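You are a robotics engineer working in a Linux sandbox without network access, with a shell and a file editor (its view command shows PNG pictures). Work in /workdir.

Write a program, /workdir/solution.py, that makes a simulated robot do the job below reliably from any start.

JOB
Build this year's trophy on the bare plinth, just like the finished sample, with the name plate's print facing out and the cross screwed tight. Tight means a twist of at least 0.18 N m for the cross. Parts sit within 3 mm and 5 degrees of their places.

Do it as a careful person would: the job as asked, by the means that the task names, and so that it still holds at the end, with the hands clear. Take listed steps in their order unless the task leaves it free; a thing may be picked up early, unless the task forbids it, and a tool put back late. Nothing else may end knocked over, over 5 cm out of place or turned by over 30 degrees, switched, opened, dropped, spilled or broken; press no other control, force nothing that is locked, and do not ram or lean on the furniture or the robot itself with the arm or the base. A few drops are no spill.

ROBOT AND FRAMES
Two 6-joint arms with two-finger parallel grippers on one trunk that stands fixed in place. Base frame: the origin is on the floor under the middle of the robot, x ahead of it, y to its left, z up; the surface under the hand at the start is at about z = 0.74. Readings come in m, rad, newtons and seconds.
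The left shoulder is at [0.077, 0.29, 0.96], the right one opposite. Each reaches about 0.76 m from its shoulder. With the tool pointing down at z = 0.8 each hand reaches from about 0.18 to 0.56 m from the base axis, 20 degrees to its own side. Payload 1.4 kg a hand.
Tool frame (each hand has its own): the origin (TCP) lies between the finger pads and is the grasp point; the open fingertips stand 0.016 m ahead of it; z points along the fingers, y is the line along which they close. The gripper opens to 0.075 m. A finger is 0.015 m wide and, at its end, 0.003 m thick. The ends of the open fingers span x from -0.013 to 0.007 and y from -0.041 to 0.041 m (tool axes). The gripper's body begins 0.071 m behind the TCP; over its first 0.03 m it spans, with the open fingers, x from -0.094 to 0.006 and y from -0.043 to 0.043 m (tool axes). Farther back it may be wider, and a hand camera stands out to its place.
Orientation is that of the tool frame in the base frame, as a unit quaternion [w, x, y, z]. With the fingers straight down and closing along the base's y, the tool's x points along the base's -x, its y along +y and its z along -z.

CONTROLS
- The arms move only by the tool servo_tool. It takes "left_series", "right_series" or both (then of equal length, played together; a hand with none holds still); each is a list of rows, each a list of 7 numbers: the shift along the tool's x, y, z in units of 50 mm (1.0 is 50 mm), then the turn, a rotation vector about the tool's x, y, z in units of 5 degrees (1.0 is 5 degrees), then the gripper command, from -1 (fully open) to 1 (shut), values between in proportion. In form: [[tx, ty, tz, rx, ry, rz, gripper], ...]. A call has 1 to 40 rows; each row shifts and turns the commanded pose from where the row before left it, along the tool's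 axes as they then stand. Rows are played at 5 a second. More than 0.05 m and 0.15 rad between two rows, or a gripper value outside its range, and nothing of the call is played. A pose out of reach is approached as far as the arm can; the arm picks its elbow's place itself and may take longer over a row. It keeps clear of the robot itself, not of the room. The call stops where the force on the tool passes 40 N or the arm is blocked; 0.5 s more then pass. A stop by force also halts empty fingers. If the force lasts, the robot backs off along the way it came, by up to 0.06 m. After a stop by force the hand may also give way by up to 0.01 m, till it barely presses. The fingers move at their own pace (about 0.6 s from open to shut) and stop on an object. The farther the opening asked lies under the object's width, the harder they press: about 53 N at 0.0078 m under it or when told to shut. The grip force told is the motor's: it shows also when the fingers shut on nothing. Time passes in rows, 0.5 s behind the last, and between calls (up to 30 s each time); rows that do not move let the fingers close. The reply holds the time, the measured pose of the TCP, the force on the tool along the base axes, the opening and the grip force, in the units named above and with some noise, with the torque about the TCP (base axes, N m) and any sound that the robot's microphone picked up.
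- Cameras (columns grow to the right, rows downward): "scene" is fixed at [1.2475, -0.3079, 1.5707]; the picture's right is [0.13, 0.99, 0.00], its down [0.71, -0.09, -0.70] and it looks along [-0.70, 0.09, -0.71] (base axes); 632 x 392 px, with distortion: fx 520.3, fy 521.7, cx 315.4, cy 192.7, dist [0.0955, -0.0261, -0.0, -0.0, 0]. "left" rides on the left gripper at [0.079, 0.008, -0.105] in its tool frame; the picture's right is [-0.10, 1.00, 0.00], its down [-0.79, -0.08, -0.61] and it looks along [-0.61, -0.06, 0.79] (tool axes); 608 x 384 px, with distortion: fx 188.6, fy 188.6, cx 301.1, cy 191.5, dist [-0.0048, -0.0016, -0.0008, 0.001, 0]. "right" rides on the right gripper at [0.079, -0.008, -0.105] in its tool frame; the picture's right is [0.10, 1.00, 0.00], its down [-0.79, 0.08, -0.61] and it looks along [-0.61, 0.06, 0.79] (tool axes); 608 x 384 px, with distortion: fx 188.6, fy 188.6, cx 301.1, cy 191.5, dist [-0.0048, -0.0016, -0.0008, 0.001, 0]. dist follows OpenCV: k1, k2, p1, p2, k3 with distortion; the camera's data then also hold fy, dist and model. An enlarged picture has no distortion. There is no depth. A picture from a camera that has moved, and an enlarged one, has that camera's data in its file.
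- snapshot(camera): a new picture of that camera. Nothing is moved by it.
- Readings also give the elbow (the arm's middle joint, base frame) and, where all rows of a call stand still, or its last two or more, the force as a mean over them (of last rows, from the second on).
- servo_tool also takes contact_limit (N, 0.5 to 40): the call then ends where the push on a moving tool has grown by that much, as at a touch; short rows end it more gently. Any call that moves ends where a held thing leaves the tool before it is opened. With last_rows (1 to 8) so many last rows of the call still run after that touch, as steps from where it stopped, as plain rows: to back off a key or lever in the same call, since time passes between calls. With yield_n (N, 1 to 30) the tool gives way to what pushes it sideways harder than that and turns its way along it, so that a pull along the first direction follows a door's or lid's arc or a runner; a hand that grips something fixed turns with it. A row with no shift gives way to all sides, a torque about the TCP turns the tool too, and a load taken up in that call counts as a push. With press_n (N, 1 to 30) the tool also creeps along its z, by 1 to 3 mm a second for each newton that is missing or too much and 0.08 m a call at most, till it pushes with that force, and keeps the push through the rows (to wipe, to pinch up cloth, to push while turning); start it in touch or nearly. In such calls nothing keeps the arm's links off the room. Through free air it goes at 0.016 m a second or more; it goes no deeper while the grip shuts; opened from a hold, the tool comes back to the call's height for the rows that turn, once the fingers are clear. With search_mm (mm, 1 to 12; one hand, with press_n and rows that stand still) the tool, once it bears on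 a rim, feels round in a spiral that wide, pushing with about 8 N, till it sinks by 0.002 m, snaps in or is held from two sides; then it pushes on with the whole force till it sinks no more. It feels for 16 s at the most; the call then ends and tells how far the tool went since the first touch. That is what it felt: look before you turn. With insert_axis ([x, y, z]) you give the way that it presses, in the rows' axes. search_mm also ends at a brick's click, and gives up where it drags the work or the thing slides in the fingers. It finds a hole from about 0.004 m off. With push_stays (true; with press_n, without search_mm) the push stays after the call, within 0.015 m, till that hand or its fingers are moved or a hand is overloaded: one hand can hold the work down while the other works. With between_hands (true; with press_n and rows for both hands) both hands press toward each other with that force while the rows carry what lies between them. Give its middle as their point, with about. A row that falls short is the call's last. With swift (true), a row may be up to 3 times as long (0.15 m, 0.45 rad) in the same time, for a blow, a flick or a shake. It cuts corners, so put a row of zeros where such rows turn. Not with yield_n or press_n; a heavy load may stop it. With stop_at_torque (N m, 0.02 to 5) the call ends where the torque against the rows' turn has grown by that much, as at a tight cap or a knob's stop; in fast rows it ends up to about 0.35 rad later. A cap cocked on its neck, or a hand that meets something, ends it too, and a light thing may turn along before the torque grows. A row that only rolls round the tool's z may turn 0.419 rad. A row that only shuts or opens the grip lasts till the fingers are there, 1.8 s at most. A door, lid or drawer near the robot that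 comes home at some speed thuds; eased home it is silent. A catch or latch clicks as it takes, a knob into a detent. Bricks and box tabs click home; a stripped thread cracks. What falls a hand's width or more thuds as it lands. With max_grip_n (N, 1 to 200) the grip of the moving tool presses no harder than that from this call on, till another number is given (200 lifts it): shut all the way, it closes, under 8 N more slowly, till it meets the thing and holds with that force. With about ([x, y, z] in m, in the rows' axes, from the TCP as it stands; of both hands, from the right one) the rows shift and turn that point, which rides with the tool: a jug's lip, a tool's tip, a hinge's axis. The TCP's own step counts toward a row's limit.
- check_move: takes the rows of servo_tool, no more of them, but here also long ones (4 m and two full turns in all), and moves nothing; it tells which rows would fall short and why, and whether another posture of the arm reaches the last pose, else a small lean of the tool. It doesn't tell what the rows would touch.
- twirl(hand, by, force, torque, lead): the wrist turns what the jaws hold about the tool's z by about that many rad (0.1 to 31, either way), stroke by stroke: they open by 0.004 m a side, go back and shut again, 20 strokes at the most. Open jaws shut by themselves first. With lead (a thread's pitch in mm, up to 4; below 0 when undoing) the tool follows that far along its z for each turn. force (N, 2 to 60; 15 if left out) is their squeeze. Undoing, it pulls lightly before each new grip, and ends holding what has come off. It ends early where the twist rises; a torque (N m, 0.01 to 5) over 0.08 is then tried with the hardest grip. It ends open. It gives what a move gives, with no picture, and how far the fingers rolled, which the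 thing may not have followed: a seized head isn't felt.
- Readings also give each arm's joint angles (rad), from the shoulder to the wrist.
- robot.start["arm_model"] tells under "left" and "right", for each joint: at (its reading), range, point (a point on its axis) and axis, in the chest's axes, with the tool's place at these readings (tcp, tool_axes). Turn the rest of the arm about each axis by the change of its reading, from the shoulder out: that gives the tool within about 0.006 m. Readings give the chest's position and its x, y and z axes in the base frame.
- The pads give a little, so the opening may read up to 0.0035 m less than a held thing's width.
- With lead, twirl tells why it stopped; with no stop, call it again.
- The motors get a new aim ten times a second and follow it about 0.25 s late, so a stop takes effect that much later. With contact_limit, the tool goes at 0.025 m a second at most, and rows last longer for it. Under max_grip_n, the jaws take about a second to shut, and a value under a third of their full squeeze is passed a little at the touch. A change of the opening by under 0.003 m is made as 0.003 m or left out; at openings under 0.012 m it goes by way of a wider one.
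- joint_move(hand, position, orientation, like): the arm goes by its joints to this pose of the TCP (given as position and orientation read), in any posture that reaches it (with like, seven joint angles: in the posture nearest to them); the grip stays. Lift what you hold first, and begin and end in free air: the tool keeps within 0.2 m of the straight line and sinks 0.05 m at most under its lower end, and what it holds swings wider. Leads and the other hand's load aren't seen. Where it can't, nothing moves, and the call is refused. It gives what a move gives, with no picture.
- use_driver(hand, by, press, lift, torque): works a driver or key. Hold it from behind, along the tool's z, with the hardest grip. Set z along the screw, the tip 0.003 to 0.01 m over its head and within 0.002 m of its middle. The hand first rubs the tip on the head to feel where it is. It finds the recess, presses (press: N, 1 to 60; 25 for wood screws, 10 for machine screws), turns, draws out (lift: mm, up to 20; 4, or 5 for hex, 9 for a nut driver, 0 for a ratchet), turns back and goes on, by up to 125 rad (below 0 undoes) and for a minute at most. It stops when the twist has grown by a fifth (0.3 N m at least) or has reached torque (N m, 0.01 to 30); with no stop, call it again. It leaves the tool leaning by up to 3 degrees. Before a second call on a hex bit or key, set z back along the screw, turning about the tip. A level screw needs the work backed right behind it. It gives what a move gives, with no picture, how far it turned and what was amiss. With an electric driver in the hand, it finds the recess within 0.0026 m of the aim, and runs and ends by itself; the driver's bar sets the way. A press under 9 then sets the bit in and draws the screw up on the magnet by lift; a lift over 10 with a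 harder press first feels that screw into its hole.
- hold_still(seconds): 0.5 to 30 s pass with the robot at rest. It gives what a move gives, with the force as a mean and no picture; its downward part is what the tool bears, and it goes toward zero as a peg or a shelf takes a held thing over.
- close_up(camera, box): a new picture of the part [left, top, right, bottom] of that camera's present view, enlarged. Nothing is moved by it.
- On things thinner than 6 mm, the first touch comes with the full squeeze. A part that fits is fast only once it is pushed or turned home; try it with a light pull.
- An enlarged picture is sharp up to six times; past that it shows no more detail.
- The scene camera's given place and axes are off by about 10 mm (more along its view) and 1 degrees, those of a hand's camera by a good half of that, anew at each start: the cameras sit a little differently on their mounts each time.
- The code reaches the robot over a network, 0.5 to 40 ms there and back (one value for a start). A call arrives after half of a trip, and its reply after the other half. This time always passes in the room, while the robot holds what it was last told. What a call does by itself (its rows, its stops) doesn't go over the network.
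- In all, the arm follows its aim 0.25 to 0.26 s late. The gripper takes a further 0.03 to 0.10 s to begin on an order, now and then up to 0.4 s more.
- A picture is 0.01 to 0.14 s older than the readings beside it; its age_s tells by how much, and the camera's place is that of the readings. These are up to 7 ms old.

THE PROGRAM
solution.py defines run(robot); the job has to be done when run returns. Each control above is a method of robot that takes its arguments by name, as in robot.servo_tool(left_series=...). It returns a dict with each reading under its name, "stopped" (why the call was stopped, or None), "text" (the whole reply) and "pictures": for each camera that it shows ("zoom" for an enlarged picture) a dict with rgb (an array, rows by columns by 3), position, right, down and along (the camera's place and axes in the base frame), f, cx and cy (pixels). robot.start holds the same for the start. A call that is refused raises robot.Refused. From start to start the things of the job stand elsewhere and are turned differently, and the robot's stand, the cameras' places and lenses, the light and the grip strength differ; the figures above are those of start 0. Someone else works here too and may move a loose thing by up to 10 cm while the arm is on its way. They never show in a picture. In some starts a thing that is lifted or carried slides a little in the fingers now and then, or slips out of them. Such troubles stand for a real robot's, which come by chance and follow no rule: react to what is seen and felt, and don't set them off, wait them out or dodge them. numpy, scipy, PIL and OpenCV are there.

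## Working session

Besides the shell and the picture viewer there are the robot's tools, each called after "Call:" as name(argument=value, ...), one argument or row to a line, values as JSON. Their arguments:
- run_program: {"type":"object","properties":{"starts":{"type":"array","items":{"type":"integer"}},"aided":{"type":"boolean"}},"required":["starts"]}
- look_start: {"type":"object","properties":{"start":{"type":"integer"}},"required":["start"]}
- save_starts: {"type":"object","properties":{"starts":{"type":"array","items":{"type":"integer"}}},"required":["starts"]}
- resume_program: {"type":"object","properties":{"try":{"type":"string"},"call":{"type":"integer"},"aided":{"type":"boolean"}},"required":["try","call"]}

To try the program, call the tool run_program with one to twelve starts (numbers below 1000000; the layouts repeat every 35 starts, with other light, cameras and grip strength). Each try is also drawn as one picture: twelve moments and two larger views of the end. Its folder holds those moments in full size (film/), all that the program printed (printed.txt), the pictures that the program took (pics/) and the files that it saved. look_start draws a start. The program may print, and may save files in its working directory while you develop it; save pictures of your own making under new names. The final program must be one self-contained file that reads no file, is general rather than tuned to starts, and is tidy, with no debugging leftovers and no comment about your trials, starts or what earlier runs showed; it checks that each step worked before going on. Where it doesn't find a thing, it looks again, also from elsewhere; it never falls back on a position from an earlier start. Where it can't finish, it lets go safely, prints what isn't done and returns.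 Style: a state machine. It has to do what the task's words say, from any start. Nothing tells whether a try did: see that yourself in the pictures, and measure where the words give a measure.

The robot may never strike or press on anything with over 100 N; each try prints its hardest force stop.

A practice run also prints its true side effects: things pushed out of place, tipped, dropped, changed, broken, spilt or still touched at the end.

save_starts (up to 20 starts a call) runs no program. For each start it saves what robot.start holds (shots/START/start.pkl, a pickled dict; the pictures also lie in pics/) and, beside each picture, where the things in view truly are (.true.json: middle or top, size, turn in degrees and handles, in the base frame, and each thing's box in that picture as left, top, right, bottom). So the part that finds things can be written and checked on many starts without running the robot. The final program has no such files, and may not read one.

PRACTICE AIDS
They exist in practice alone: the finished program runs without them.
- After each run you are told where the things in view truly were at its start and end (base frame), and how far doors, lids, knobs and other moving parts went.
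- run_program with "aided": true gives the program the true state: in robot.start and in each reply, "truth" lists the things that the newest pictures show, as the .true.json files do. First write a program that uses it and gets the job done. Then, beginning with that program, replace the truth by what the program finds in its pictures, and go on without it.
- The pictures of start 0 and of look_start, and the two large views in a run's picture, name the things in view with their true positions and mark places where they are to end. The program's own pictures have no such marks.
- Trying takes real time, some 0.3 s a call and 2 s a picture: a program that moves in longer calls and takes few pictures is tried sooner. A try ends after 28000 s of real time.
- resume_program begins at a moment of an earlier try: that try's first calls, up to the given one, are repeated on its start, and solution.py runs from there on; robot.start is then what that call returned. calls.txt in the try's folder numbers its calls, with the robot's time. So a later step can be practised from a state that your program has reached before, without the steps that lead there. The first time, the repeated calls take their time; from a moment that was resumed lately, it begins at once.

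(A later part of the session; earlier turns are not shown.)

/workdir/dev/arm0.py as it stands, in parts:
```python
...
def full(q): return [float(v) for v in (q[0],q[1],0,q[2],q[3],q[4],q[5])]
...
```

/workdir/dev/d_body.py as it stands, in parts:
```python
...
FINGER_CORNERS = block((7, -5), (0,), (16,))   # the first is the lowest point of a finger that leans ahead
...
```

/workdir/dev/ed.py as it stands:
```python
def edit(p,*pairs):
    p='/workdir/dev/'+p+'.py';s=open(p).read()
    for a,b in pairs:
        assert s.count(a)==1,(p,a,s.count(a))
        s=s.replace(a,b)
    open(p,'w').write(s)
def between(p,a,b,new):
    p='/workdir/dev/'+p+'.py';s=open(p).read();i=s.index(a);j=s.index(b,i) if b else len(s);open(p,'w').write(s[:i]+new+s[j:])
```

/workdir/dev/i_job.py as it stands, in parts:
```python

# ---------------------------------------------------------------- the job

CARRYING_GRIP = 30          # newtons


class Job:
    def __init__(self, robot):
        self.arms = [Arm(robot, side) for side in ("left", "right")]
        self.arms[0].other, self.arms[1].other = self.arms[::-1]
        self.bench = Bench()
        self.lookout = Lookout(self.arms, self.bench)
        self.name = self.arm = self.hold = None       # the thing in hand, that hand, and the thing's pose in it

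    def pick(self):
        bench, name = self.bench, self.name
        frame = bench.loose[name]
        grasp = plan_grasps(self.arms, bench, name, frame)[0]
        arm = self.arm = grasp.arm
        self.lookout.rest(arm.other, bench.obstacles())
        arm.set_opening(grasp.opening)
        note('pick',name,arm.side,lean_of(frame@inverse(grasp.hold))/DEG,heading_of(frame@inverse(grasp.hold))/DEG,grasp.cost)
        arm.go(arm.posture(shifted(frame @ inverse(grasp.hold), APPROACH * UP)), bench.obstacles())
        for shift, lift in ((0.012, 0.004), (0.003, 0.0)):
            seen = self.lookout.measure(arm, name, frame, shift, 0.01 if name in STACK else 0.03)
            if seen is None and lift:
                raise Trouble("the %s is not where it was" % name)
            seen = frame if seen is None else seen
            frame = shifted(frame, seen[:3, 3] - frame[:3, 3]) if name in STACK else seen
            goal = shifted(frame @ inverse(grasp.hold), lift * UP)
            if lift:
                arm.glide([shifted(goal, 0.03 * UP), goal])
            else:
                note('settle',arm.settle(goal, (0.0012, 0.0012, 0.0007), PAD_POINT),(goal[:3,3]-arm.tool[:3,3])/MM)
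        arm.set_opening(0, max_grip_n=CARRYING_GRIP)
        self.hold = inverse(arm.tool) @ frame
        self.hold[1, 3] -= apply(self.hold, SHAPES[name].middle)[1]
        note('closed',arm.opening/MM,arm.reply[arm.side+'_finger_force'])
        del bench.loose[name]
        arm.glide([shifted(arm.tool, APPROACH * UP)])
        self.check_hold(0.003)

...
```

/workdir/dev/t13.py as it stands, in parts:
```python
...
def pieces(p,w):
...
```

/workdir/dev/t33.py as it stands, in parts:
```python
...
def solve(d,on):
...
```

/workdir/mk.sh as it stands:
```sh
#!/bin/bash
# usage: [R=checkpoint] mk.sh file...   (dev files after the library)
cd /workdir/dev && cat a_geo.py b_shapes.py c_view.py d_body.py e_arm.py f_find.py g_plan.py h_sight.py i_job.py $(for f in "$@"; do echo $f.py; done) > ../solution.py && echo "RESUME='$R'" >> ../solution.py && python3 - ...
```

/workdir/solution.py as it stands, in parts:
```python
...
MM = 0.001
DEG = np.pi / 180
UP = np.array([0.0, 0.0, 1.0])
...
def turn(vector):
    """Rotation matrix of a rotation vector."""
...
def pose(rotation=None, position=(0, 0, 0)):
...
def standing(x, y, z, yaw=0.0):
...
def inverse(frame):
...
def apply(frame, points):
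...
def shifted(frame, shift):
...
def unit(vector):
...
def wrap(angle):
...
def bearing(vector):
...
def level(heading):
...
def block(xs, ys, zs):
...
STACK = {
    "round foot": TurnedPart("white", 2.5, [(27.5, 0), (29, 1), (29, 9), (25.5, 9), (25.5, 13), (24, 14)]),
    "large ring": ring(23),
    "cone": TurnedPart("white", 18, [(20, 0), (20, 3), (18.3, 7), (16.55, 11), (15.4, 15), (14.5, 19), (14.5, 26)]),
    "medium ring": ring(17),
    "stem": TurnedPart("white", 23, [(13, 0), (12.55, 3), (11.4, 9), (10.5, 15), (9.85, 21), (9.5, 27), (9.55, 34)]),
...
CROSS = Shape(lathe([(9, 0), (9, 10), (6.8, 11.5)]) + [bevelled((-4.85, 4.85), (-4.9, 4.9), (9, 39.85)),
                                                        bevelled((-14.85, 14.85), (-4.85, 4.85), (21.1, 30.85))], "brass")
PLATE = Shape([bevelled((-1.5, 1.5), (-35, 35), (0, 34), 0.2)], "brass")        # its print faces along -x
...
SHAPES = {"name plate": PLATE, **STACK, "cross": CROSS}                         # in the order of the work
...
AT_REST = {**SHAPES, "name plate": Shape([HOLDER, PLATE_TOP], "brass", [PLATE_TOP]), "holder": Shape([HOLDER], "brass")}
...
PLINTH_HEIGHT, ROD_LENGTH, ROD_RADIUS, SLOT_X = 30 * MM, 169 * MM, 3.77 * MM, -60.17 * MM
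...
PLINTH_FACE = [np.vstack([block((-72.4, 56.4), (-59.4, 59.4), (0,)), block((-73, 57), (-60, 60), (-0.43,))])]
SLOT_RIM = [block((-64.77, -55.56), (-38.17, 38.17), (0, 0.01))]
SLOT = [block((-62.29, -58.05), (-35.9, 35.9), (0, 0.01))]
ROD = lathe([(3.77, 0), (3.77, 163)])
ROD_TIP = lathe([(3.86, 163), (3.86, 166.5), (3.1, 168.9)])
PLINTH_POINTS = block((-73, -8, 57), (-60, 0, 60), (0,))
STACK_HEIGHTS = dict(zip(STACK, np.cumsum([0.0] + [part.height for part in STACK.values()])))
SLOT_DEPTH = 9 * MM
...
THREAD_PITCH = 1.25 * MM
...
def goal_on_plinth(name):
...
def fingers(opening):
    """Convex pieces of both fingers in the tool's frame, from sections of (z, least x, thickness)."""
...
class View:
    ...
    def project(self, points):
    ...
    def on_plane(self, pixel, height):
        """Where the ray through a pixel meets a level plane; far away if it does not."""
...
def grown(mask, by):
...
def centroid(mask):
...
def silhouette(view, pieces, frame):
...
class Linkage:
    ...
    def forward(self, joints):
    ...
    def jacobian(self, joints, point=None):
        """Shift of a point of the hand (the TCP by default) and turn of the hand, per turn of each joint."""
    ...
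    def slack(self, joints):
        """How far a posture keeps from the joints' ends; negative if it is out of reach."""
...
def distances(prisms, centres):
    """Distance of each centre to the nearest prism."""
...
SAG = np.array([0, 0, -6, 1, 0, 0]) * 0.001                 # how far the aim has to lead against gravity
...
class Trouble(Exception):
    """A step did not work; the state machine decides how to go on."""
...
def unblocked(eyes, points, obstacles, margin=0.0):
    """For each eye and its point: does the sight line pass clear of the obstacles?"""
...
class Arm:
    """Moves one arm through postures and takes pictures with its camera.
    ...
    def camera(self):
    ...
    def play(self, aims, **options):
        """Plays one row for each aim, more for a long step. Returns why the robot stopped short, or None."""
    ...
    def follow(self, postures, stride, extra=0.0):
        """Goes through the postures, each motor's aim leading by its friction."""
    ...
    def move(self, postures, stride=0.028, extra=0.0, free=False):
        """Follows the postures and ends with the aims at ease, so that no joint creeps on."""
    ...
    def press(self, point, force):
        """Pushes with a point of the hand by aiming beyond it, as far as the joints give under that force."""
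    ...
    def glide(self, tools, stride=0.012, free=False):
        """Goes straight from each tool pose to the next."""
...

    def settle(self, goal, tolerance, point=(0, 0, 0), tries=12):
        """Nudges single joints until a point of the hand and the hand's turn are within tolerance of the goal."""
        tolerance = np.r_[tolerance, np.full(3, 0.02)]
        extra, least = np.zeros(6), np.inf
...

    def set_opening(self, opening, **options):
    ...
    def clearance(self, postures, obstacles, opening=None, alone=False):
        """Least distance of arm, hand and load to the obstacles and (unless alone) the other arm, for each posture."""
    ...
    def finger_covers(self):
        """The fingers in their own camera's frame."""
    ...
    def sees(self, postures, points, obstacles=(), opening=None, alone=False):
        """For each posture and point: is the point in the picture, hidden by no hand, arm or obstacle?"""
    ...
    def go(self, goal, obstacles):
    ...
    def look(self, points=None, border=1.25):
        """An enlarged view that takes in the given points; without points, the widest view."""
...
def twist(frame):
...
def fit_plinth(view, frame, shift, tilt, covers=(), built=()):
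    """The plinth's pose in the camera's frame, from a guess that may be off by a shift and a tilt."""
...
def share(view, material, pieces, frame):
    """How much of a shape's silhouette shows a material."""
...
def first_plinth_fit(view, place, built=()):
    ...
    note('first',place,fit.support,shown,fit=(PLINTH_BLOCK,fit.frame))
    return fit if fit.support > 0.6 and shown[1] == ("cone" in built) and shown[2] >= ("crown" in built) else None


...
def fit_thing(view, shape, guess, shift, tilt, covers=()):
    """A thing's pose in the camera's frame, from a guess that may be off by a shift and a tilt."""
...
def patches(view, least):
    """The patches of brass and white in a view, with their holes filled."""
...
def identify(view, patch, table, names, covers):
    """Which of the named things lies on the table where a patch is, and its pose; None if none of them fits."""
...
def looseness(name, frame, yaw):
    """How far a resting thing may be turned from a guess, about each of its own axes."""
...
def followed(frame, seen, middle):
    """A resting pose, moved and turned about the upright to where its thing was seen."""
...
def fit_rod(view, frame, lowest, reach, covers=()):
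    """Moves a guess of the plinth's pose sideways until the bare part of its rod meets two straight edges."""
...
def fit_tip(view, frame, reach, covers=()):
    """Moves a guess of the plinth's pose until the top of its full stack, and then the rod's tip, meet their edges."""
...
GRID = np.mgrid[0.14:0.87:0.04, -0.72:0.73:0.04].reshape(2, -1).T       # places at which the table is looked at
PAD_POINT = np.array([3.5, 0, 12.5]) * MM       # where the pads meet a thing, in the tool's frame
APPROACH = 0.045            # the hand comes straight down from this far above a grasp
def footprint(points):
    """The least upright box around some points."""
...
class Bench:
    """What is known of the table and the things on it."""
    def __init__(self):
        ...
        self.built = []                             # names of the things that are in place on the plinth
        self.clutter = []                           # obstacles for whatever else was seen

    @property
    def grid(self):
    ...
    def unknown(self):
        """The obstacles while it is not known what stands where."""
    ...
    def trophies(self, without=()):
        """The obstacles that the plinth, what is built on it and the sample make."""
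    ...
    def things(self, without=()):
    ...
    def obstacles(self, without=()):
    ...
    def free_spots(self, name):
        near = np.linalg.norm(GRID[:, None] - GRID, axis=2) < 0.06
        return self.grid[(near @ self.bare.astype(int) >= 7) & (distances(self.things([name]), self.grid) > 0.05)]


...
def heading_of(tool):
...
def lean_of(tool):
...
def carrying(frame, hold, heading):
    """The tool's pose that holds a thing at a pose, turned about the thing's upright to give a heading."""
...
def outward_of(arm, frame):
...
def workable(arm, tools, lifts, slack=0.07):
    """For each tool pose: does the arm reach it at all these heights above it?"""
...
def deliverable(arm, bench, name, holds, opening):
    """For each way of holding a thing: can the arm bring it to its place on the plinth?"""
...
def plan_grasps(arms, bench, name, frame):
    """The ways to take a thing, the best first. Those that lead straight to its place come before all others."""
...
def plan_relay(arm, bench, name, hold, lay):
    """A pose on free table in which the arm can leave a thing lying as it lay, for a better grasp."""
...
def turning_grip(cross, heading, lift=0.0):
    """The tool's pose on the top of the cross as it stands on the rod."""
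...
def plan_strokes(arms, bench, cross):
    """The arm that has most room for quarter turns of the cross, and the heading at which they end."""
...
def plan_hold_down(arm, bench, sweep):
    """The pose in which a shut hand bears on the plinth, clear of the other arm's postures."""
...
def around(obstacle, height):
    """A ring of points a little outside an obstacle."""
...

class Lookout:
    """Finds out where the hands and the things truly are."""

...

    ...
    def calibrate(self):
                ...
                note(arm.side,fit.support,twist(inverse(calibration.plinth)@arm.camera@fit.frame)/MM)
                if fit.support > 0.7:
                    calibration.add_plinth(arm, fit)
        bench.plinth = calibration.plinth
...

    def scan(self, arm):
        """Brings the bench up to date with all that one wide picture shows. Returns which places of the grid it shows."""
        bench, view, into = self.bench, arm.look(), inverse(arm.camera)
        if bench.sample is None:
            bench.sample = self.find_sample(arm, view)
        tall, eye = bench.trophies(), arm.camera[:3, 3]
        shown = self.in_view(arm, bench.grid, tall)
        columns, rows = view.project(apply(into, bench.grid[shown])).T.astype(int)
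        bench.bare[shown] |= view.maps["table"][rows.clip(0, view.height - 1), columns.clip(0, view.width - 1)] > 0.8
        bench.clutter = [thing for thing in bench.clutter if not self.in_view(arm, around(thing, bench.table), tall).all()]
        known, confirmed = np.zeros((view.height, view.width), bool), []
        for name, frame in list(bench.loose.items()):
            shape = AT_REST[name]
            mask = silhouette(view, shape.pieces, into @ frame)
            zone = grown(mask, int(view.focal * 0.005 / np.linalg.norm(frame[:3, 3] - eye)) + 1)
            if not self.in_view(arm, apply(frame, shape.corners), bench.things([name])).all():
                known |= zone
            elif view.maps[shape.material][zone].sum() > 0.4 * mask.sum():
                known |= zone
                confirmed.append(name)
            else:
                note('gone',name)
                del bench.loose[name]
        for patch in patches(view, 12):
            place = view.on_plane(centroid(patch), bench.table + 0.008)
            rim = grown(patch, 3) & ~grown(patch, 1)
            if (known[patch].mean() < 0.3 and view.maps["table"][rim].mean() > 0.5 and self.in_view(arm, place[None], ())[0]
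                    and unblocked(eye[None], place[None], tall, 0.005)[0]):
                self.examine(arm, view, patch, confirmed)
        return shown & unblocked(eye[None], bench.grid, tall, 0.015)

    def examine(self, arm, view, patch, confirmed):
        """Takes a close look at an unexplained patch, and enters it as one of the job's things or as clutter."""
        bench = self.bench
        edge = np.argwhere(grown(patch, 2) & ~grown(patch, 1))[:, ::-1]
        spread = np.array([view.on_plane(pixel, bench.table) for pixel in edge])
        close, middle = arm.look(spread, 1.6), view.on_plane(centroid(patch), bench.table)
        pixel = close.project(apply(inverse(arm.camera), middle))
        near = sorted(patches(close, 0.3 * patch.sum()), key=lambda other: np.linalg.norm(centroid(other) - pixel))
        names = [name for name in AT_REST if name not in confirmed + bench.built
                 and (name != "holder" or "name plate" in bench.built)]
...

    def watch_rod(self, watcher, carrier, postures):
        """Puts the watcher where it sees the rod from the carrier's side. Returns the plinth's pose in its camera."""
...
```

```bash
cd /workdir; python3 - <<'E'
import sys;sys.path.insert(0,'dev')
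from ed import *
between('h_sight','    def scan(self, arm):','    def watch_rod(','''    def scan(self, arm):
        """Brings the bench up to date with all that one wide picture shows. Returns the places of unexplained things."""
        bench, view, into = self.bench, arm.look(), inverse(arm.camera)
        if bench.sample is None:
            bench.sample = self.find_sample(arm, view)
        tall, eye = bench.trophies(), arm.camera[:3, 3]
        shown = self.in_view(arm, bench.grid, tall)
        columns, rows = view.project(apply(into, bench.grid[shown])).T.astype(int)
        bench.bare[shown] |= view.maps["table"][rows.clip(0, view.height - 1), columns.clip(0, view.width - 1)] > 0.8
        known, confirmed, leads = np.zeros((view.height, view.width), bool), [], []

        def zone_of(pieces, frame):
            distance = np.linalg.norm(apply(frame, pieces[0]).mean(0) - eye)
            return grown(silhouette(view, pieces, into @ frame), int(view.focal * 0.005 / distance) + 1)

        filled = view.maps["yellow"] + view.maps["white"] > 0.5
        bench.clutter = [thing for thing in bench.clutter if not self.in_view(arm, around(thing, bench.table), tall).all()
                         or filled[zone_of([around(thing, bench.table)], np.eye(4))].mean() > 0.03]
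        for name, frame in list(bench.loose.items()):
            shape, zone = AT_REST[name], zone_of(AT_REST[name].pieces, frame)
            if not self.in_view(arm, apply(frame, shape.corners), bench.things([name])).all():
                known |= zone
            elif view.maps[shape.material][zone].sum() > 0.4 * silhouette(view, shape.pieces, into @ frame).sum():
                known |= zone
                confirmed.append(name)
            else:
                note('gone',name)
                del bench.loose[name]
        for patch in patches(view, 12):
            place = view.on_plane(centroid(patch), bench.table + 0.008)
            rim = grown(patch, 3) & ~grown(patch, 1)
            if (known[patch].mean() < 0.3 and view.maps["table"][rim].mean() > 0.3 and self.legible(eye, place)
                    and unblocked(eye[None], place[None], tall, 0.003)[0] and not self.examine(arm, view, patch, confirmed)):
                leads.append(place)
        return leads

    def examine(self, arm, view, patch, confirmed):
        """Takes a close look at an unexplained patch, and enters it as one of the job's things (True) or as clutter."""
        bench = self.bench
        edge = np.argwhere(grown(patch, 2) & ~grown(patch, 1))[:, ::-1]
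        spread = np.array([view.on_plane(pixel, bench.table) for pixel in edge])
        middle = view.on_plane(centroid(patch), bench.table)
        if arm.sees(arm.joints, spread, bench.trophies()).mean() < 0.5 or np.ptp(spread, axis=0).max() > 0.2:
            return False
        close = arm.look(spread, 1.6)
        pixel = close.project(apply(inverse(arm.camera), middle))
        near = sorted(patches(close, 0.3 * patch.sum()), key=lambda other: np.linalg.norm(centroid(other) - pixel))
        names = [name for name in AT_REST if name not in confirmed + bench.built and (name != "holder" or bench.holder_empty)]
        covers = arm.finger_covers() + bench.covers(arm.camera, None, middle + 0.03 * unit(arm.camera[:3, 3] - middle))
        found = identify(close, near[0], bench.table, names, covers) if near else None
        if found:
            bench.enter(*found)
            confirmed.append(found[0])
            return True
        sight = middle - arm.camera[:3, 3]
        depth = np.ptp(spread @ level(bearing(sight)))
        height = min(depth * -sight[2] / np.hypot(*sight[:2]), np.ptp(spread, axis=0).max())
        bench.add_clutter(footprint(spread + height * UP))
        note('clutter',footprint(spread + height * UP))
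        return False

    def survey(self, wanted, hint=None):
        """Looks over the table from fresh viewpoints until the wanted things are found.

        With a hint it looks near that place first; without one it goes on until little is left unseen.
        """
        bench = self.bench
        reach = np.min([np.linalg.norm(GRID - arm.linkage.base[:2], axis=1) for arm in self.arms], 0)
        worth, doubt = 1.0 * (reach < 0.74) * (np.abs(GRID[:, 1]) < 0.62), np.full(len(GRID), 6.0)
        if hint is not None:
            worth *= 1 + 30 * (np.linalg.norm(GRID - hint[:2], axis=1) < 0.14)
        for arm in self.arms:
            self.rest(arm, bench.obstacles())
        choices = []
        for arm in self.arms:
            postures = self.high_viewpoints(arm, 1200)[:200]
            eyes = (arm.linkage.forward(postures) @ arm.mount)[:, None, :3, 3]
            shown = self.legible(eyes, bench.grid) & arm.sees(postures, bench.grid, alone=True)
            choices += [(arm, *choice) for choice in zip(postures, well_inside(shown))]
        for _ in range(14):
            arm, posture, expected = choices.pop(int(np.argmax([worth @ choice[2] for choice in choices])))
            found = all(name in bench.loose for name in wanted)
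            if found and (hint is not None or bench.sample is not None and worth @ expected < 25):
                break
            self.rest(arm.other, bench.unknown())
            arm.go(posture, bench.unknown())
            leads = self.scan(arm)
            note('survey',arm.side,arm.camera[:3,3],worth@expected,len(bench.loose),np.array(leads)[:,:2].tolist() if leads else '')
            worth *= np.where(well_inside(self.in_view(arm, bench.grid, bench.trophies())), 0.05, np.where(expected, 0.5, 1))
            for lead in leads:
                near = np.linalg.norm(GRID - lead[:2], axis=1) < 0.04
                worth[near], doubt[near] = doubt[near], doubt[near] / 3

    def measure(self, arm, name, frame, shift, tilt=0.01, border=1.5):
        """A thing's pose as this arm now sees it, or None if it is not near the given pose."""
        shape = (AT_REST if name in self.bench.loose else SHAPES)[name]
        view = arm.look(apply(frame, shape.corners + np.sign(shape.corners - shape.middle) * shift), border)
        covers = arm.finger_covers() + self.bench.covers(arm.camera, name, frame[:3, 3])
        fit = fit_thing(view, shape, inverse(arm.camera) @ frame, shift, tilt, covers)
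        note('measure',name,fit.support,share(view,shape.material,shape.pieces,fit.frame),(twist(inverse(frame)@arm.camera@fit.frame)/MM).round(1),fit=(shape.pieces,fit.frame))
        return arm.camera @ fit.frame if fit.support > 0.55 else None

''')
edit('h_sight',('''class Lookout:''','''def well_inside(shown):
    """The places of the grid that are shown together with their four neighbours."""
    return shown & (~shown @ (cdist(GRID, GRID) < 0.05) == 0)


class Lookout:'''),
("fit.support > 0.7:\n                    calibration","fit.support > 0.85:\n                    calibration"))
edit('f_find',("return fit if fit.support > 0.6 and shown[1]","return fit if fit.support > (0.65 if built else 0.85) and shown[1]"))
edit('g_plan',('''        self.clutter = []                           # obstacles for whatever else was seen
''','''        self.holder_empty = False
        self.clutter = []                           # obstacles for whatever else was seen

    def enter(self, name, frame):
        self.loose[name] = frame
        self.clutter = [thing for thing in self.clutter if distances([thing], frame[:3, 3]) > 0.005]

    def add_clutter(self, obstacle):
        """Of two estimates of one thing, the lower one is kept."""
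        same = [thing for thing in self.clutter if np.linalg.norm(thing[:2] - obstacle[:2]) < 0.025]
        self.clutter = [thing for thing in self.clutter if np.linalg.norm(thing[:2] - obstacle[:2]) >= 0.025]
        self.clutter.append(min(same + [obstacle], key=lambda thing: thing[2]))
'''),("near = np.linalg.norm(GRID[:, None] - GRID, axis=2) < 0.06","near = cdist(GRID, GRID) < 0.06"))
edit('e_arm',('''    def settle(self, goal, tolerance, point=(0, 0, 0), tries=12):''','''    def settle(self, goal, tolerance, point=(0, 0, 0), yaw=0.02, tries=12):'''),
("np.r_[tolerance, np.full(3, 0.02)]","np.r_[tolerance, 0.02, 0.02, yaw]"))
open('dev/i_job.py','w').write('''
# ---------------------------------------------------------------- the job

CARRYING_GRIP, HARDEST_GRIP = 30, 200       # newtons
HOLDING_DOWN = 22                           # newtons on the plinth while the cross is turned
TIGHT = 0.3                                 # N m as read, well above what the job asks
POST_OPENING = 26 * MM                      # lets the fingers swing freely about the top of the cross


class State(Enum):
    CALIBRATE = auto()
    SURVEY = auto()
    CHOOSE = auto()
    PICK = auto()
    ROUTE = auto()
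    SET_DOWN = auto()
    INSERT_PLATE = auto()
    THREAD = auto()
    START_CROSS = auto()
    TIGHTEN = auto()
    INSPECT = auto()
    RECOVER = auto()
    FINISH = auto()
    DONE = auto()


class Job:
    """The state machine. Each state is a method that returns the next state or raises Trouble."""

    def __init__(self, robot):
        self.robot = robot
        self.arms = [Arm(robot, side) for side in ("left", "right")]
        self.arms[0].other, self.arms[1].other = self.arms[::-1]
        self.bench = Bench()
        self.lookout = Lookout(self.arms, self.bench)
        self.state = State.CALIBRATE
        self.name = None            # the thing that is being worked on
        self.arm = self.arms[0]     # the arm that works on it
        self.hold = None            # its pose in that hand, while it is held
        self.width = 0.0            # the opening with which it was taken
        self.last_place = None      # its pose when it was last known
        self.engaged = False        # it is on the rod or in the slot, though still held
        self.tight = False
        self.steps, self.troubles, self.given_up = Counter(), Counter(), set()

    def run(self):
        while self.state is not State.DONE:
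            checkpoint(self, self.state.name + '_' + str(self.name))
            note('==', self.state.name, self.name)
            try:
                self.steps[self.name] += 1
                self.state = getattr(self, self.state.name.lower())()
            except (Trouble, self.robot.Refused) as trouble:
                print("Trouble in %s: %s" % (self.state.name, trouble))
                self.troubles[self.name] += 1
                self.state = State.RECOVER
            if self.state is not State.DONE and (self.troubles[self.name] > 12 or self.steps[self.name] > 60):
                self.state = State.FINISH

    @property
    def held(self):
        """The pose of the thing in the hand."""
        return self.arm.tool @ self.hold

    # -------- finding

    def calibrate(self):
        self.lookout.calibrate()
        return State.SURVEY

    def survey(self):
        self.lookout.survey(list(SHAPES))
        return State.CHOOSE

    def choose(self):
        bench = self.bench
        name = next((name for name in SHAPES if name not in bench.built and name not in self.given_up), None)
        if name is None:
            return State.INSPECT if self.tight else State.TIGHTEN
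        if name != self.name:
            self.name, self.last_place = name, None
        if name not in bench.loose:
            self.lookout.survey([name], self.arm.tool[:3, 3] if self.last_place is None else self.last_place[:3, 3])
        if name not in bench.loose:
            raise Trouble("the %s was not found" % name)
        return State.PICK

    # -------- taking and leaving

    def pick(self):
        bench, name = self.bench, self.name
        frame = self.last_place = bench.loose[name]
        grasps = plan_grasps(self.arms, bench, name, frame)
        if not grasps:
            del bench.loose[name]
            raise Trouble("no hand can get at the %s" % name)
        grasp = min(grasps, key=lambda grasp: grasp.cost + self.troubles[name] * self.lookout.random.random())
        arm, tool = grasp.arm, frame @ inverse(grasp.hold)
        note('pick',name,arm.side,lean_of(tool)/DEG,heading_of(tool)/DEG,grasp.cost,grasp.opening)
        self.arm = arm
        self.lookout.rest(arm.other, bench.obstacles())
        arm.set_opening(grasp.opening)
        arm.go(arm.posture(shifted(tool, APPROACH * UP)), bench.obstacles())
        self.lookout.scan(arm)
        if bench.loose.get(name) is not frame or arm.clearance(arm.posture(tool), bench.things([name]), alone=True)[0] < 0.002:
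            return State.CHOOSE
        seen = self.lookout.measure(arm, name, frame, 0.012, looseness(name, frame, 0.06))
        if seen is None:
            del bench.loose[name]
            self.lookout.scan(arm)
            raise Trouble("the %s is not where it was" % name)
        frame = followed(frame, seen, AT_REST[name].middle)
        arm.glide([shifted(frame @ inverse(grasp.hold), lift * UP) for lift in (0.034, 0.004)])
        seen = self.lookout.measure(arm, name, frame, 0.003, looseness(name, frame, 0.03))
        if seen is not None:
            frame = followed(frame, seen, AT_REST[name].middle)
        arm.settle(frame @ inverse(grasp.hold), (0.0012, 0.0012, 0.0007), PAD_POINT)
        arm.set_opening(0, max_grip_n=CARRYING_GRIP)
        hold, self.width = inverse(arm.tool) @ frame, arm.opening
        across = apply(hold, SHAPES[name].points)[:, 1]
        note('closed',arm.opening/MM,np.ptp(across)/MM)
        del bench.loose[name]
        if not 0.001 < arm.opening < np.ptp(across) + 0.003:
            raise Trouble("the fingers did not close on the %s" % name)
        self.hold = shifted(hold, (0, -(across.min() + across.max()) / 2, 0))
        if name == "name plate":
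            bench.loose["holder"], bench.holder_empty = frame, True
        arm.glide([shifted(arm.tool, APPROACH * UP)])
        return State.ROUTE

    def check_hold(self):
        """Measures how the thing sits in the fingers."""
        arm, shape = self.arm, SHAPES[self.name]
        for shift, swing in ((0.003, 0), (0.008, 0), (0.008, 0.2), (0.008, -0.2), (0.008, 0.45), (0.008, -0.45)):
            slid = pose(turn([0, swing, 0]), PAD_POINT) @ pose(None, -PAD_POINT) @ self.hold
            seen = self.lookout.measure(arm, self.name, arm.tool @ slid, shift, 13 * shift, 1.1)
            if seen is not None:
                self.hold = inverse(arm.tool) @ seen
                arm.load = np.c_[apply(self.hold, shape.middle)[None], np.linalg.norm(shape.points - shape.middle, axis=1).max()]
                return
        raise Trouble("the %s is not seen in the hand" % self.name)

    def route(self):
        """Decides what is to be done with the thing in the hand."""
        self.check_hold()
        if self.name == "name plate":
            return State.INSERT_PLATE
        if self.troubles[self.name] % 4 == 3 or not deliverable(self.arm, self.bench, self.name, self.hold[None], self.width)[0]:
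            return State.SET_DOWN
        return State.THREAD if self.name in STACK else State.START_CROSS

    def release(self):
        self.last_place, self.hold, self.arm.load, self.engaged = self.held, None, None, False
        self.arm.set_opening(self.width + 0.016)

    def set_down(self):
        """Leaves the thing on free table, where it can be taken better."""
        arm, bench, name = self.arm, self.bench, self.name
        frame = plan_relay(arm, bench, name, self.hold, self.last_place)
        tool = frame @ inverse(self.hold)
        note('relay',frame[:3,3],lean_of(tool)/DEG,heading_of(tool)/DEG)
        self.lookout.rest(arm.other, bench.obstacles())
        arm.go(arm.posture(shifted(tool, APPROACH * UP)), bench.obstacles())
        self.check_hold()
        arm.glide([shifted(frame @ inverse(self.hold), -0.004 * UP)], 0.006)
        self.release()
        arm.glide([shifted(arm.tool, APPROACH * UP)])
        self.lookout.scan(arm)
        self.troubles[name] += self.troubles[name] % 4 == 3
        return State.CHOOSE

    # -------- the name plate

    def sight_slot(self, plinth, shift):
        """The plinth's pose as the carrying arm sees it, and how far the plate's foot is from the slot's mouth."""
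        arm, into = self.arm, inverse(self.arm.camera)
        view = arm.look(np.vstack([apply(plinth, PLINTH_POINTS), apply(self.held, PLATE.corners)]), 1.1)
        below = [apply(into @ plinth, block((-70, -50), (-40, 40), (-12, -4)))] if self.engaged else []
        plate = fit_thing(view, PLATE, into @ self.held, 0.002, 0.02, arm.finger_covers() + below)
        slot = fit_plinth(view, into @ plinth, shift, 0.015, arm.finger_covers() + [apply(plate.frame, PLATE.points)])
        miss = twist(inverse(slot.frame @ pose(None, (SLOT_X, 0, 0))) @ plate.frame)
        note('slot',plate.support,twist(inverse(into@self.held)@plate.frame)/MM,slot.support,'miss',miss/MM,fit=(PLATE.pieces,plate.frame),f2=(PLINTH_FACE,slot.frame),f3=(SLOT_RIM,slot.frame),f4=(SLOT,slot.frame))
        if plate.support < 0.5 or slot.support < 0.6:
            raise Trouble("the name plate or its slot was not found in the picture")
        self.hold = inverse(arm.tool) @ arm.camera @ plate.frame
        return arm.camera @ slot.frame, miss

    def insert_plate(self):
        arm, bench, plinth = self.arm, self.bench, self.bench.plinth

        def tool_at(height):
            return plinth @ pose(None, (SLOT_X, 0, height)) @ inverse(self.hold)

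        self.lookout.rest(arm.other, bench.obstacles())
        arm.load = None
        arm.go(arm.posture(tool_at(0.04)), bench.obstacles())
        self.check_hold()
        plinth, miss = self.sight_slot(plinth, 0.008)
        arm.glide([tool_at(0.008)], free=True)
        for attempt in range(4):
            for _ in range(5):
                plinth, miss = self.sight_slot(plinth, 0.003)
                if np.all(np.abs(miss - [0, 0, 0.003, 0, 0, 0]) < [0.0004, 0.0006, 0.0015, 0.03, 0.03, 0.008]):
                    break
                note('settle',arm.settle(tool_at(0.003), (0.0003, 0.0005, 0.001), self.hold[:3, 3], 0.004))
            arm.glide([shifted(arm.tool, -0.009 * UP)], 0.002)
            plinth, miss = self.sight_slot(plinth, 0.002)
            if miss[2] < -0.003:
                break
            arm.glide([tool_at(0.006)], 0.003, free=True)
        else:
            raise Trouble("the name plate did not go into its slot")
        self.engaged = True
        arm.glide([tool_at(-SLOT_DEPTH - 0.002)], 0.002)
        self.release()
        arm.glide([shifted(arm.tool, APPROACH * UP)])
        bench.built.append(self.name)
        plinth = arm.camera @ self.lookout.measure_plinth(arm)
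        self.lookout.measure(arm, self.name, plinth @ goal_on_plinth(self.name), 0.003, 0.05)
        return State.CHOOSE

    # -------- the rod

    def sight_rod(self, seen_plinth):
        """Where the rod's tip is, as the carrying arm reckons places, and how far the held part's foot is from it.

        Each camera tells how far the part is from the rod across its line of sight; the two look from different sides.
        """
        arm, watcher, shape, bench = self.arm, self.arm.other, SHAPES[self.name], self.bench
        lowest = STACK_HEIGHTS.get(self.name, STACK_HEIGHTS["crown"])
        region = np.vstack([apply(self.held, shape.corners), apply(bench.plinth, max(lowest, 0.12) * UP)])
        planes = []
        for looker in (arm, watcher):
            view, into = looker.look(region, 1.3), inverse(looker.camera)
            covers = [apply(into @ arm.tool, piece) for piece in fingers(arm.opening)] + looker.finger_covers()
            fit = fit_thing(view, shape, into @ self.held, 0.002 if looker is arm else 0.006, 0.03, covers)
            covers += [apply(fit.frame, shape.points)]
            plinth, doubt = (seen_plinth, 0.003) if looker is watcher else (into @ bench.plinth, 0.008)
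            rod = fit_rod(view, plinth, lowest, doubt, covers) if self.name in STACK else fit_tip(view, plinth, doubt, covers)
            normal = unit(np.cross(rod.frame[:3, 2], rod.frame[:3, 3]))
            note(looker.side,fit.support,(twist(inverse(into@self.held)@fit.frame)/MM).round(1),'rod',rod.support,normal@fit.frame[:3,3]/MM,normal@fit.frame[:3,2]/DEG,fit=(shape.pieces,fit.frame),fit2=(ROD if self.name in STACK else ROD_TIP,rod.frame))
            if fit.support < 0.5 or rod.support < 0.35:
                raise Trouble("the %s or the rod was not found in the %s picture" % (self.name, looker.side))
            planes.append(np.r_[looker.camera[:3, :3] @ normal, normal @ fit.frame[:3, 3], normal @ fit.frame[:3, 2]])
            if looker is arm:
                self.hold = arm.mount @ fit.frame
        planes = np.array(planes)
        offset, tilt = np.linalg.solve(planes[:, :2], planes[:, 3:]).T
        ray, eye = inverse(seen_plinth)[:3, :3] @ fit.frame[:3, 3], inverse(seen_plinth)[:3, 3]
        height = eye[2] + ray[2] * ((offset - eye[:2]) @ ray[:2]) / (ray[:2] @ ray[:2]) - ROD_LENGTH
        note('sight',offset/MM,height/MM,'tilt',tilt/DEG)
        return pose(turn([tilt[1], -tilt[0], 0]) @ self.held[:3, :3], self.held[:3, 3] - np.r_[offset, height]), height

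    def put_on_tip(self, aside, depth):
        """Aligns the held part over the rod, watched by the other arm, and lowers it by turning the shoulder alone."""
        arm, bench = self.arm, self.bench
        tip = bench.plinth @ pose(None, ROD_LENGTH * UP)
        heading = outward_of(arm, tip) + aside
        self.lookout.rest(arm.other, bench.obstacles())
        arm.go(arm.posture(shifted(carrying(tip, self.hold, heading), 0.04 * UP)), bench.obstacles())
        self.check_hold()
        tool = carrying(tip, self.hold, heading)
        postures = arm.posture(np.array([shifted(tool, lift * UP) for lift in (0.02, 0.06, -0.04, -0.1)]))
        seen_plinth = self.lookout.watch_rod(arm.other, arm, postures[arm.linkage.slack(postures) > 0])
        arm.glide([shifted(tool, 0.012 * UP)])
        for _ in range(7):
            tip, height = self.sight_rod(seen_plinth)
            entry = arm.posture(tip @ inverse(self.hold))
            shoulder = -np.eye(6)[1] / arm.linkage.jacobian(entry, tip[:3, 3])[2, 1]
            hover = arm.linkage.forward(entry - 0.004 * shoulder)
            miss = (hover @ self.hold - self.held)[:3, 3]
            if np.hypot(*miss[:2]) < 0.0006 and abs(miss[2]) < 0.003:
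                break
            note('settle',miss/MM,arm.settle(hover, (0.0004, 0.0004, 0.0015), self.hold[:3, 3]))
        else:
            raise Trouble("the %s did not come to rest over the rod" % self.name)
        arm.move(arm.joints + (height + depth) * shoulder, 0.003)
        return seen_plinth, *self.sight_rod(seen_plinth)

    def back_off(self):
        self.arm.glide([shifted(self.arm.tool, 0.015 * UP - 0.04 * level(heading_of(self.arm.tool)))])

    def thread(self):
        arm, bench, name = self.arm, self.bench, self.name
        seen_plinth, tip, height = self.put_on_tip((0, 0.2, -0.2)[self.troubles[name] % 3], 0.008)
        if height > -0.003:
            raise Trouble("the %s did not go on the rod" % name)
        self.engaged, arm.load = True, None
        depths = np.arange(height, STACK_HEIGHTS[name] - ROD_LENGTH, -0.002)
        postures = arm.posture(np.array([shifted(tip, depth * UP) for depth in depths]).reshape(-1, 4, 4) @ inverse(self.hold))
        free = (arm.linkage.slack(postures) > 0.03) & (arm.clearance(postures, bench.obstacles(STACK)) > 0.002)
        count = int(np.argmin(np.r_[free, False]))
        if count:
            note('lower to',depths[count-1]/MM,'of',depths[-1]/MM)
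            arm.move(postures[:count], 0.006)
        self.release()
        self.back_off()
        bench.built.append(name)
        self.lookout.measure(arm.other, name, arm.other.camera @ seen_plinth @ goal_on_plinth(name), 0.003)
        return State.CHOOSE

    # -------- the cross

    def screwing(self, cross, hold, start, end):
        """The postures that turn the held cross between two headings and follow its thread."""
        return self.arm.posture(np.array([carrying(shifted(cross, THREAD_PITCH * (heading - start) / (2 * np.pi) * UP), hold, heading)
                                          for heading in np.linspace(start, end, 2 + int(abs(end - start) / (4 * DEG)))[1:]]))

    def start_cross(self):
        """Sets the cross on the rod's thread and gives it a first turn."""
        arm, bench = self.arm, self.bench
        seen_plinth, tip, height = self.put_on_tip(0.5, 0.006)
        self.lookout.rest(arm.other, bench.obstacles())
        note('first yaw',bearing(self.held[:3,0])/DEG,bearing(bench.plinth[:3,0])/DEG);peek(self,'cross')
        arm.move(self.screwing(shifted(tip, (height - 0.0015) * UP), self.hold, heading_of(arm.tool), outward_of(arm, tip) - 38 * DEG), 0.006)
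        self.release()
        self.back_off()
        bench.built.append("cross")
        peek(self,'cross')
        return State.TIGHTEN

    def hold_down(self, arm, sweep):
        bench = self.bench
        tool = plan_hold_down(arm, bench, sweep)
        arm.set_opening(0.0, max_grip_n=CARRYING_GRIP)
        arm.go(arm.posture(shifted(tool, APPROACH * UP)), bench.obstacles())
        tool = shifted(tool, (arm.camera @ self.lookout.measure_plinth(arm) - bench.plinth)[:3, 3])
        arm.glide([shifted(tool, 0.003 * UP)])
        arm.glide([shifted(tool, -0.002 * UP)], 0.004)
        arm.press(FINGER_CORNERS[0], -HOLDING_DOWN * UP)
        note('pressed',(arm.tool-tool)[:3,3]/MM,arm.force)

    def find_cross(self, cross, shift, yaw):
        seen = self.lookout.measure(self.arm, "cross", cross, shift, (0.01, 0.01, yaw))
        if seen is None:
            raise Trouble("the cross is not seen on the rod")
        return followed(cross, seen, CROSS.middle)

    def tighten(self):
        """Turns the cross by its square top, a quarter turn at a time, while the other hand holds the plinth down."""
        bench = self.bench
        cross = standing(*apply(bench.plinth, (ROD_LENGTH - 0.002) * UP), bearing(self.last_place[:3, 0]))
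        arm, lean, last = plan_strokes(self.arms, bench, cross)
        self.arm = arm
        self.lookout.rest(arm.other, bench.obstacles())
        arm.set_opening(POST_OPENING)
        arm.go(arm.posture(turning_grip(cross, last + 45 * DEG, lean, 0.03)), bench.obstacles())
        cross = self.find_cross(cross, 0.008, 0.1)
        self.hold_down(arm.other, arm.posture(np.array([turning_grip(cross, last + step * 25 * DEG, lean) for step in range(5)])))
        arm.glide([turning_grip(cross, last + 45 * DEG, lean, 0.004)])
        turned = 0.0
        while not self.tight:
            if turned > 8 * 2 * np.pi:
                raise Trouble("the cross turns without getting tight")
            first = last + 100 * DEG - (last + 100 * DEG - bearing(cross[:3, 0])) % (90 * DEG)
            arm.move(arm.posture(np.array([turning_grip(cross, heading, lean, 0.004)
                                           for heading in np.linspace(heading_of(arm.tool), first, 20)])), 0.02, free=True)
            cross = self.find_cross(cross, 0.003, 0.1)
            first += wrap(4 * (bearing(cross[:3, 0]) - first)) / 4
            arm.settle(turning_grip(cross, first, lean), (0.001, 0.001, 0.0007), PAD_POINT)
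            arm.set_opening(0, max_grip_n=HARDEST_GRIP)
            width, hold, first = arm.opening, inverse(arm.tool) @ cross, heading_of(arm.tool)
            if not 0.007 < width < 0.012:
                raise Trouble("the fingers did not close on the top of the cross")
            marks, log = np.linspace(first, last, 2 + int((first - last) / (20 * DEG))), []
            for start, end in zip(marks, marks[1:]):
                arm.follow(self.screwing(cross, hold, start, end), 0.006)
                log.append((arm.twist, (arm.opening - width) / MM))
                self.tight = arm.twist > 1.5 * TIGHT or arm.twist > TIGHT and arm.opening > width + 0.0005
                if self.tight:
                    break
            turned += first - heading_of(arm.tool)
            note('stroke',turned/DEG,width/MM,np.array(log).T.ravel(),(cross[2,3]-bench.plinth[2,3])/MM)
            cross = self.last_place = followed(cross, arm.tool @ hold, CROSS.middle)
            arm.play([arm.links + SAG])
            arm.set_opening(POST_OPENING)
            if int(turned / DEG / 90) % 6 == 0: peek(self,'cross')
        peek(self,'cross')
        for each in (arm, arm.other):
            each.glide([shifted(each.tool, APPROACH * UP)])
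        return State.INSPECT

    # -------- ending

    def inspect(self):
        return State.FINISH

    def recover(self):
        if self.troubles[self.name] > STOP_AFTER: return State.DONE
        arm = self.arm
        if self.hold is not None and (self.engaged or arm.opening < 0.5 * self.width):
            self.release()
        if self.hold is None:
            arm.set_opening(max(arm.opening + 0.01, 0.04))
        for each in (arm, arm.other):
            if workable(each, [each.tool], (0.03,), 0.0)[0]:
                each.glide([shifted(each.tool, 0.03 * UP)], free=True)
        if self.bench.plinth is None:
            return State.CALIBRATE
        return State.CHOOSE if self.hold is None else State.ROUTE

    def finish(self):
        for arm in self.arms:
            self.lookout.rest(arm, self.bench.obstacles())
        return State.DONE
''')
open('dev/e20.py','w').write('''STOP_AFTER=3
def peek(J,n):
    if not DEV.get('T'): return
    T={t['name']:t for t in J.robot.snapshot(camera='scene').get('truth',())}
    print('      truth',[(t['centre'],t['yaw'],t['tilt']) for t in (T.get(n),T.get('bare plinth')) if t])
def main(robot):
    if RESUME: J=restore(RESUME,robot);J.robot=robot
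    else: J=Job(robot)
    J.run()
''')
E
./mk.sh x_truth x_dev e20 && wc -l solution.py
```

```text
2057 solution.py
```

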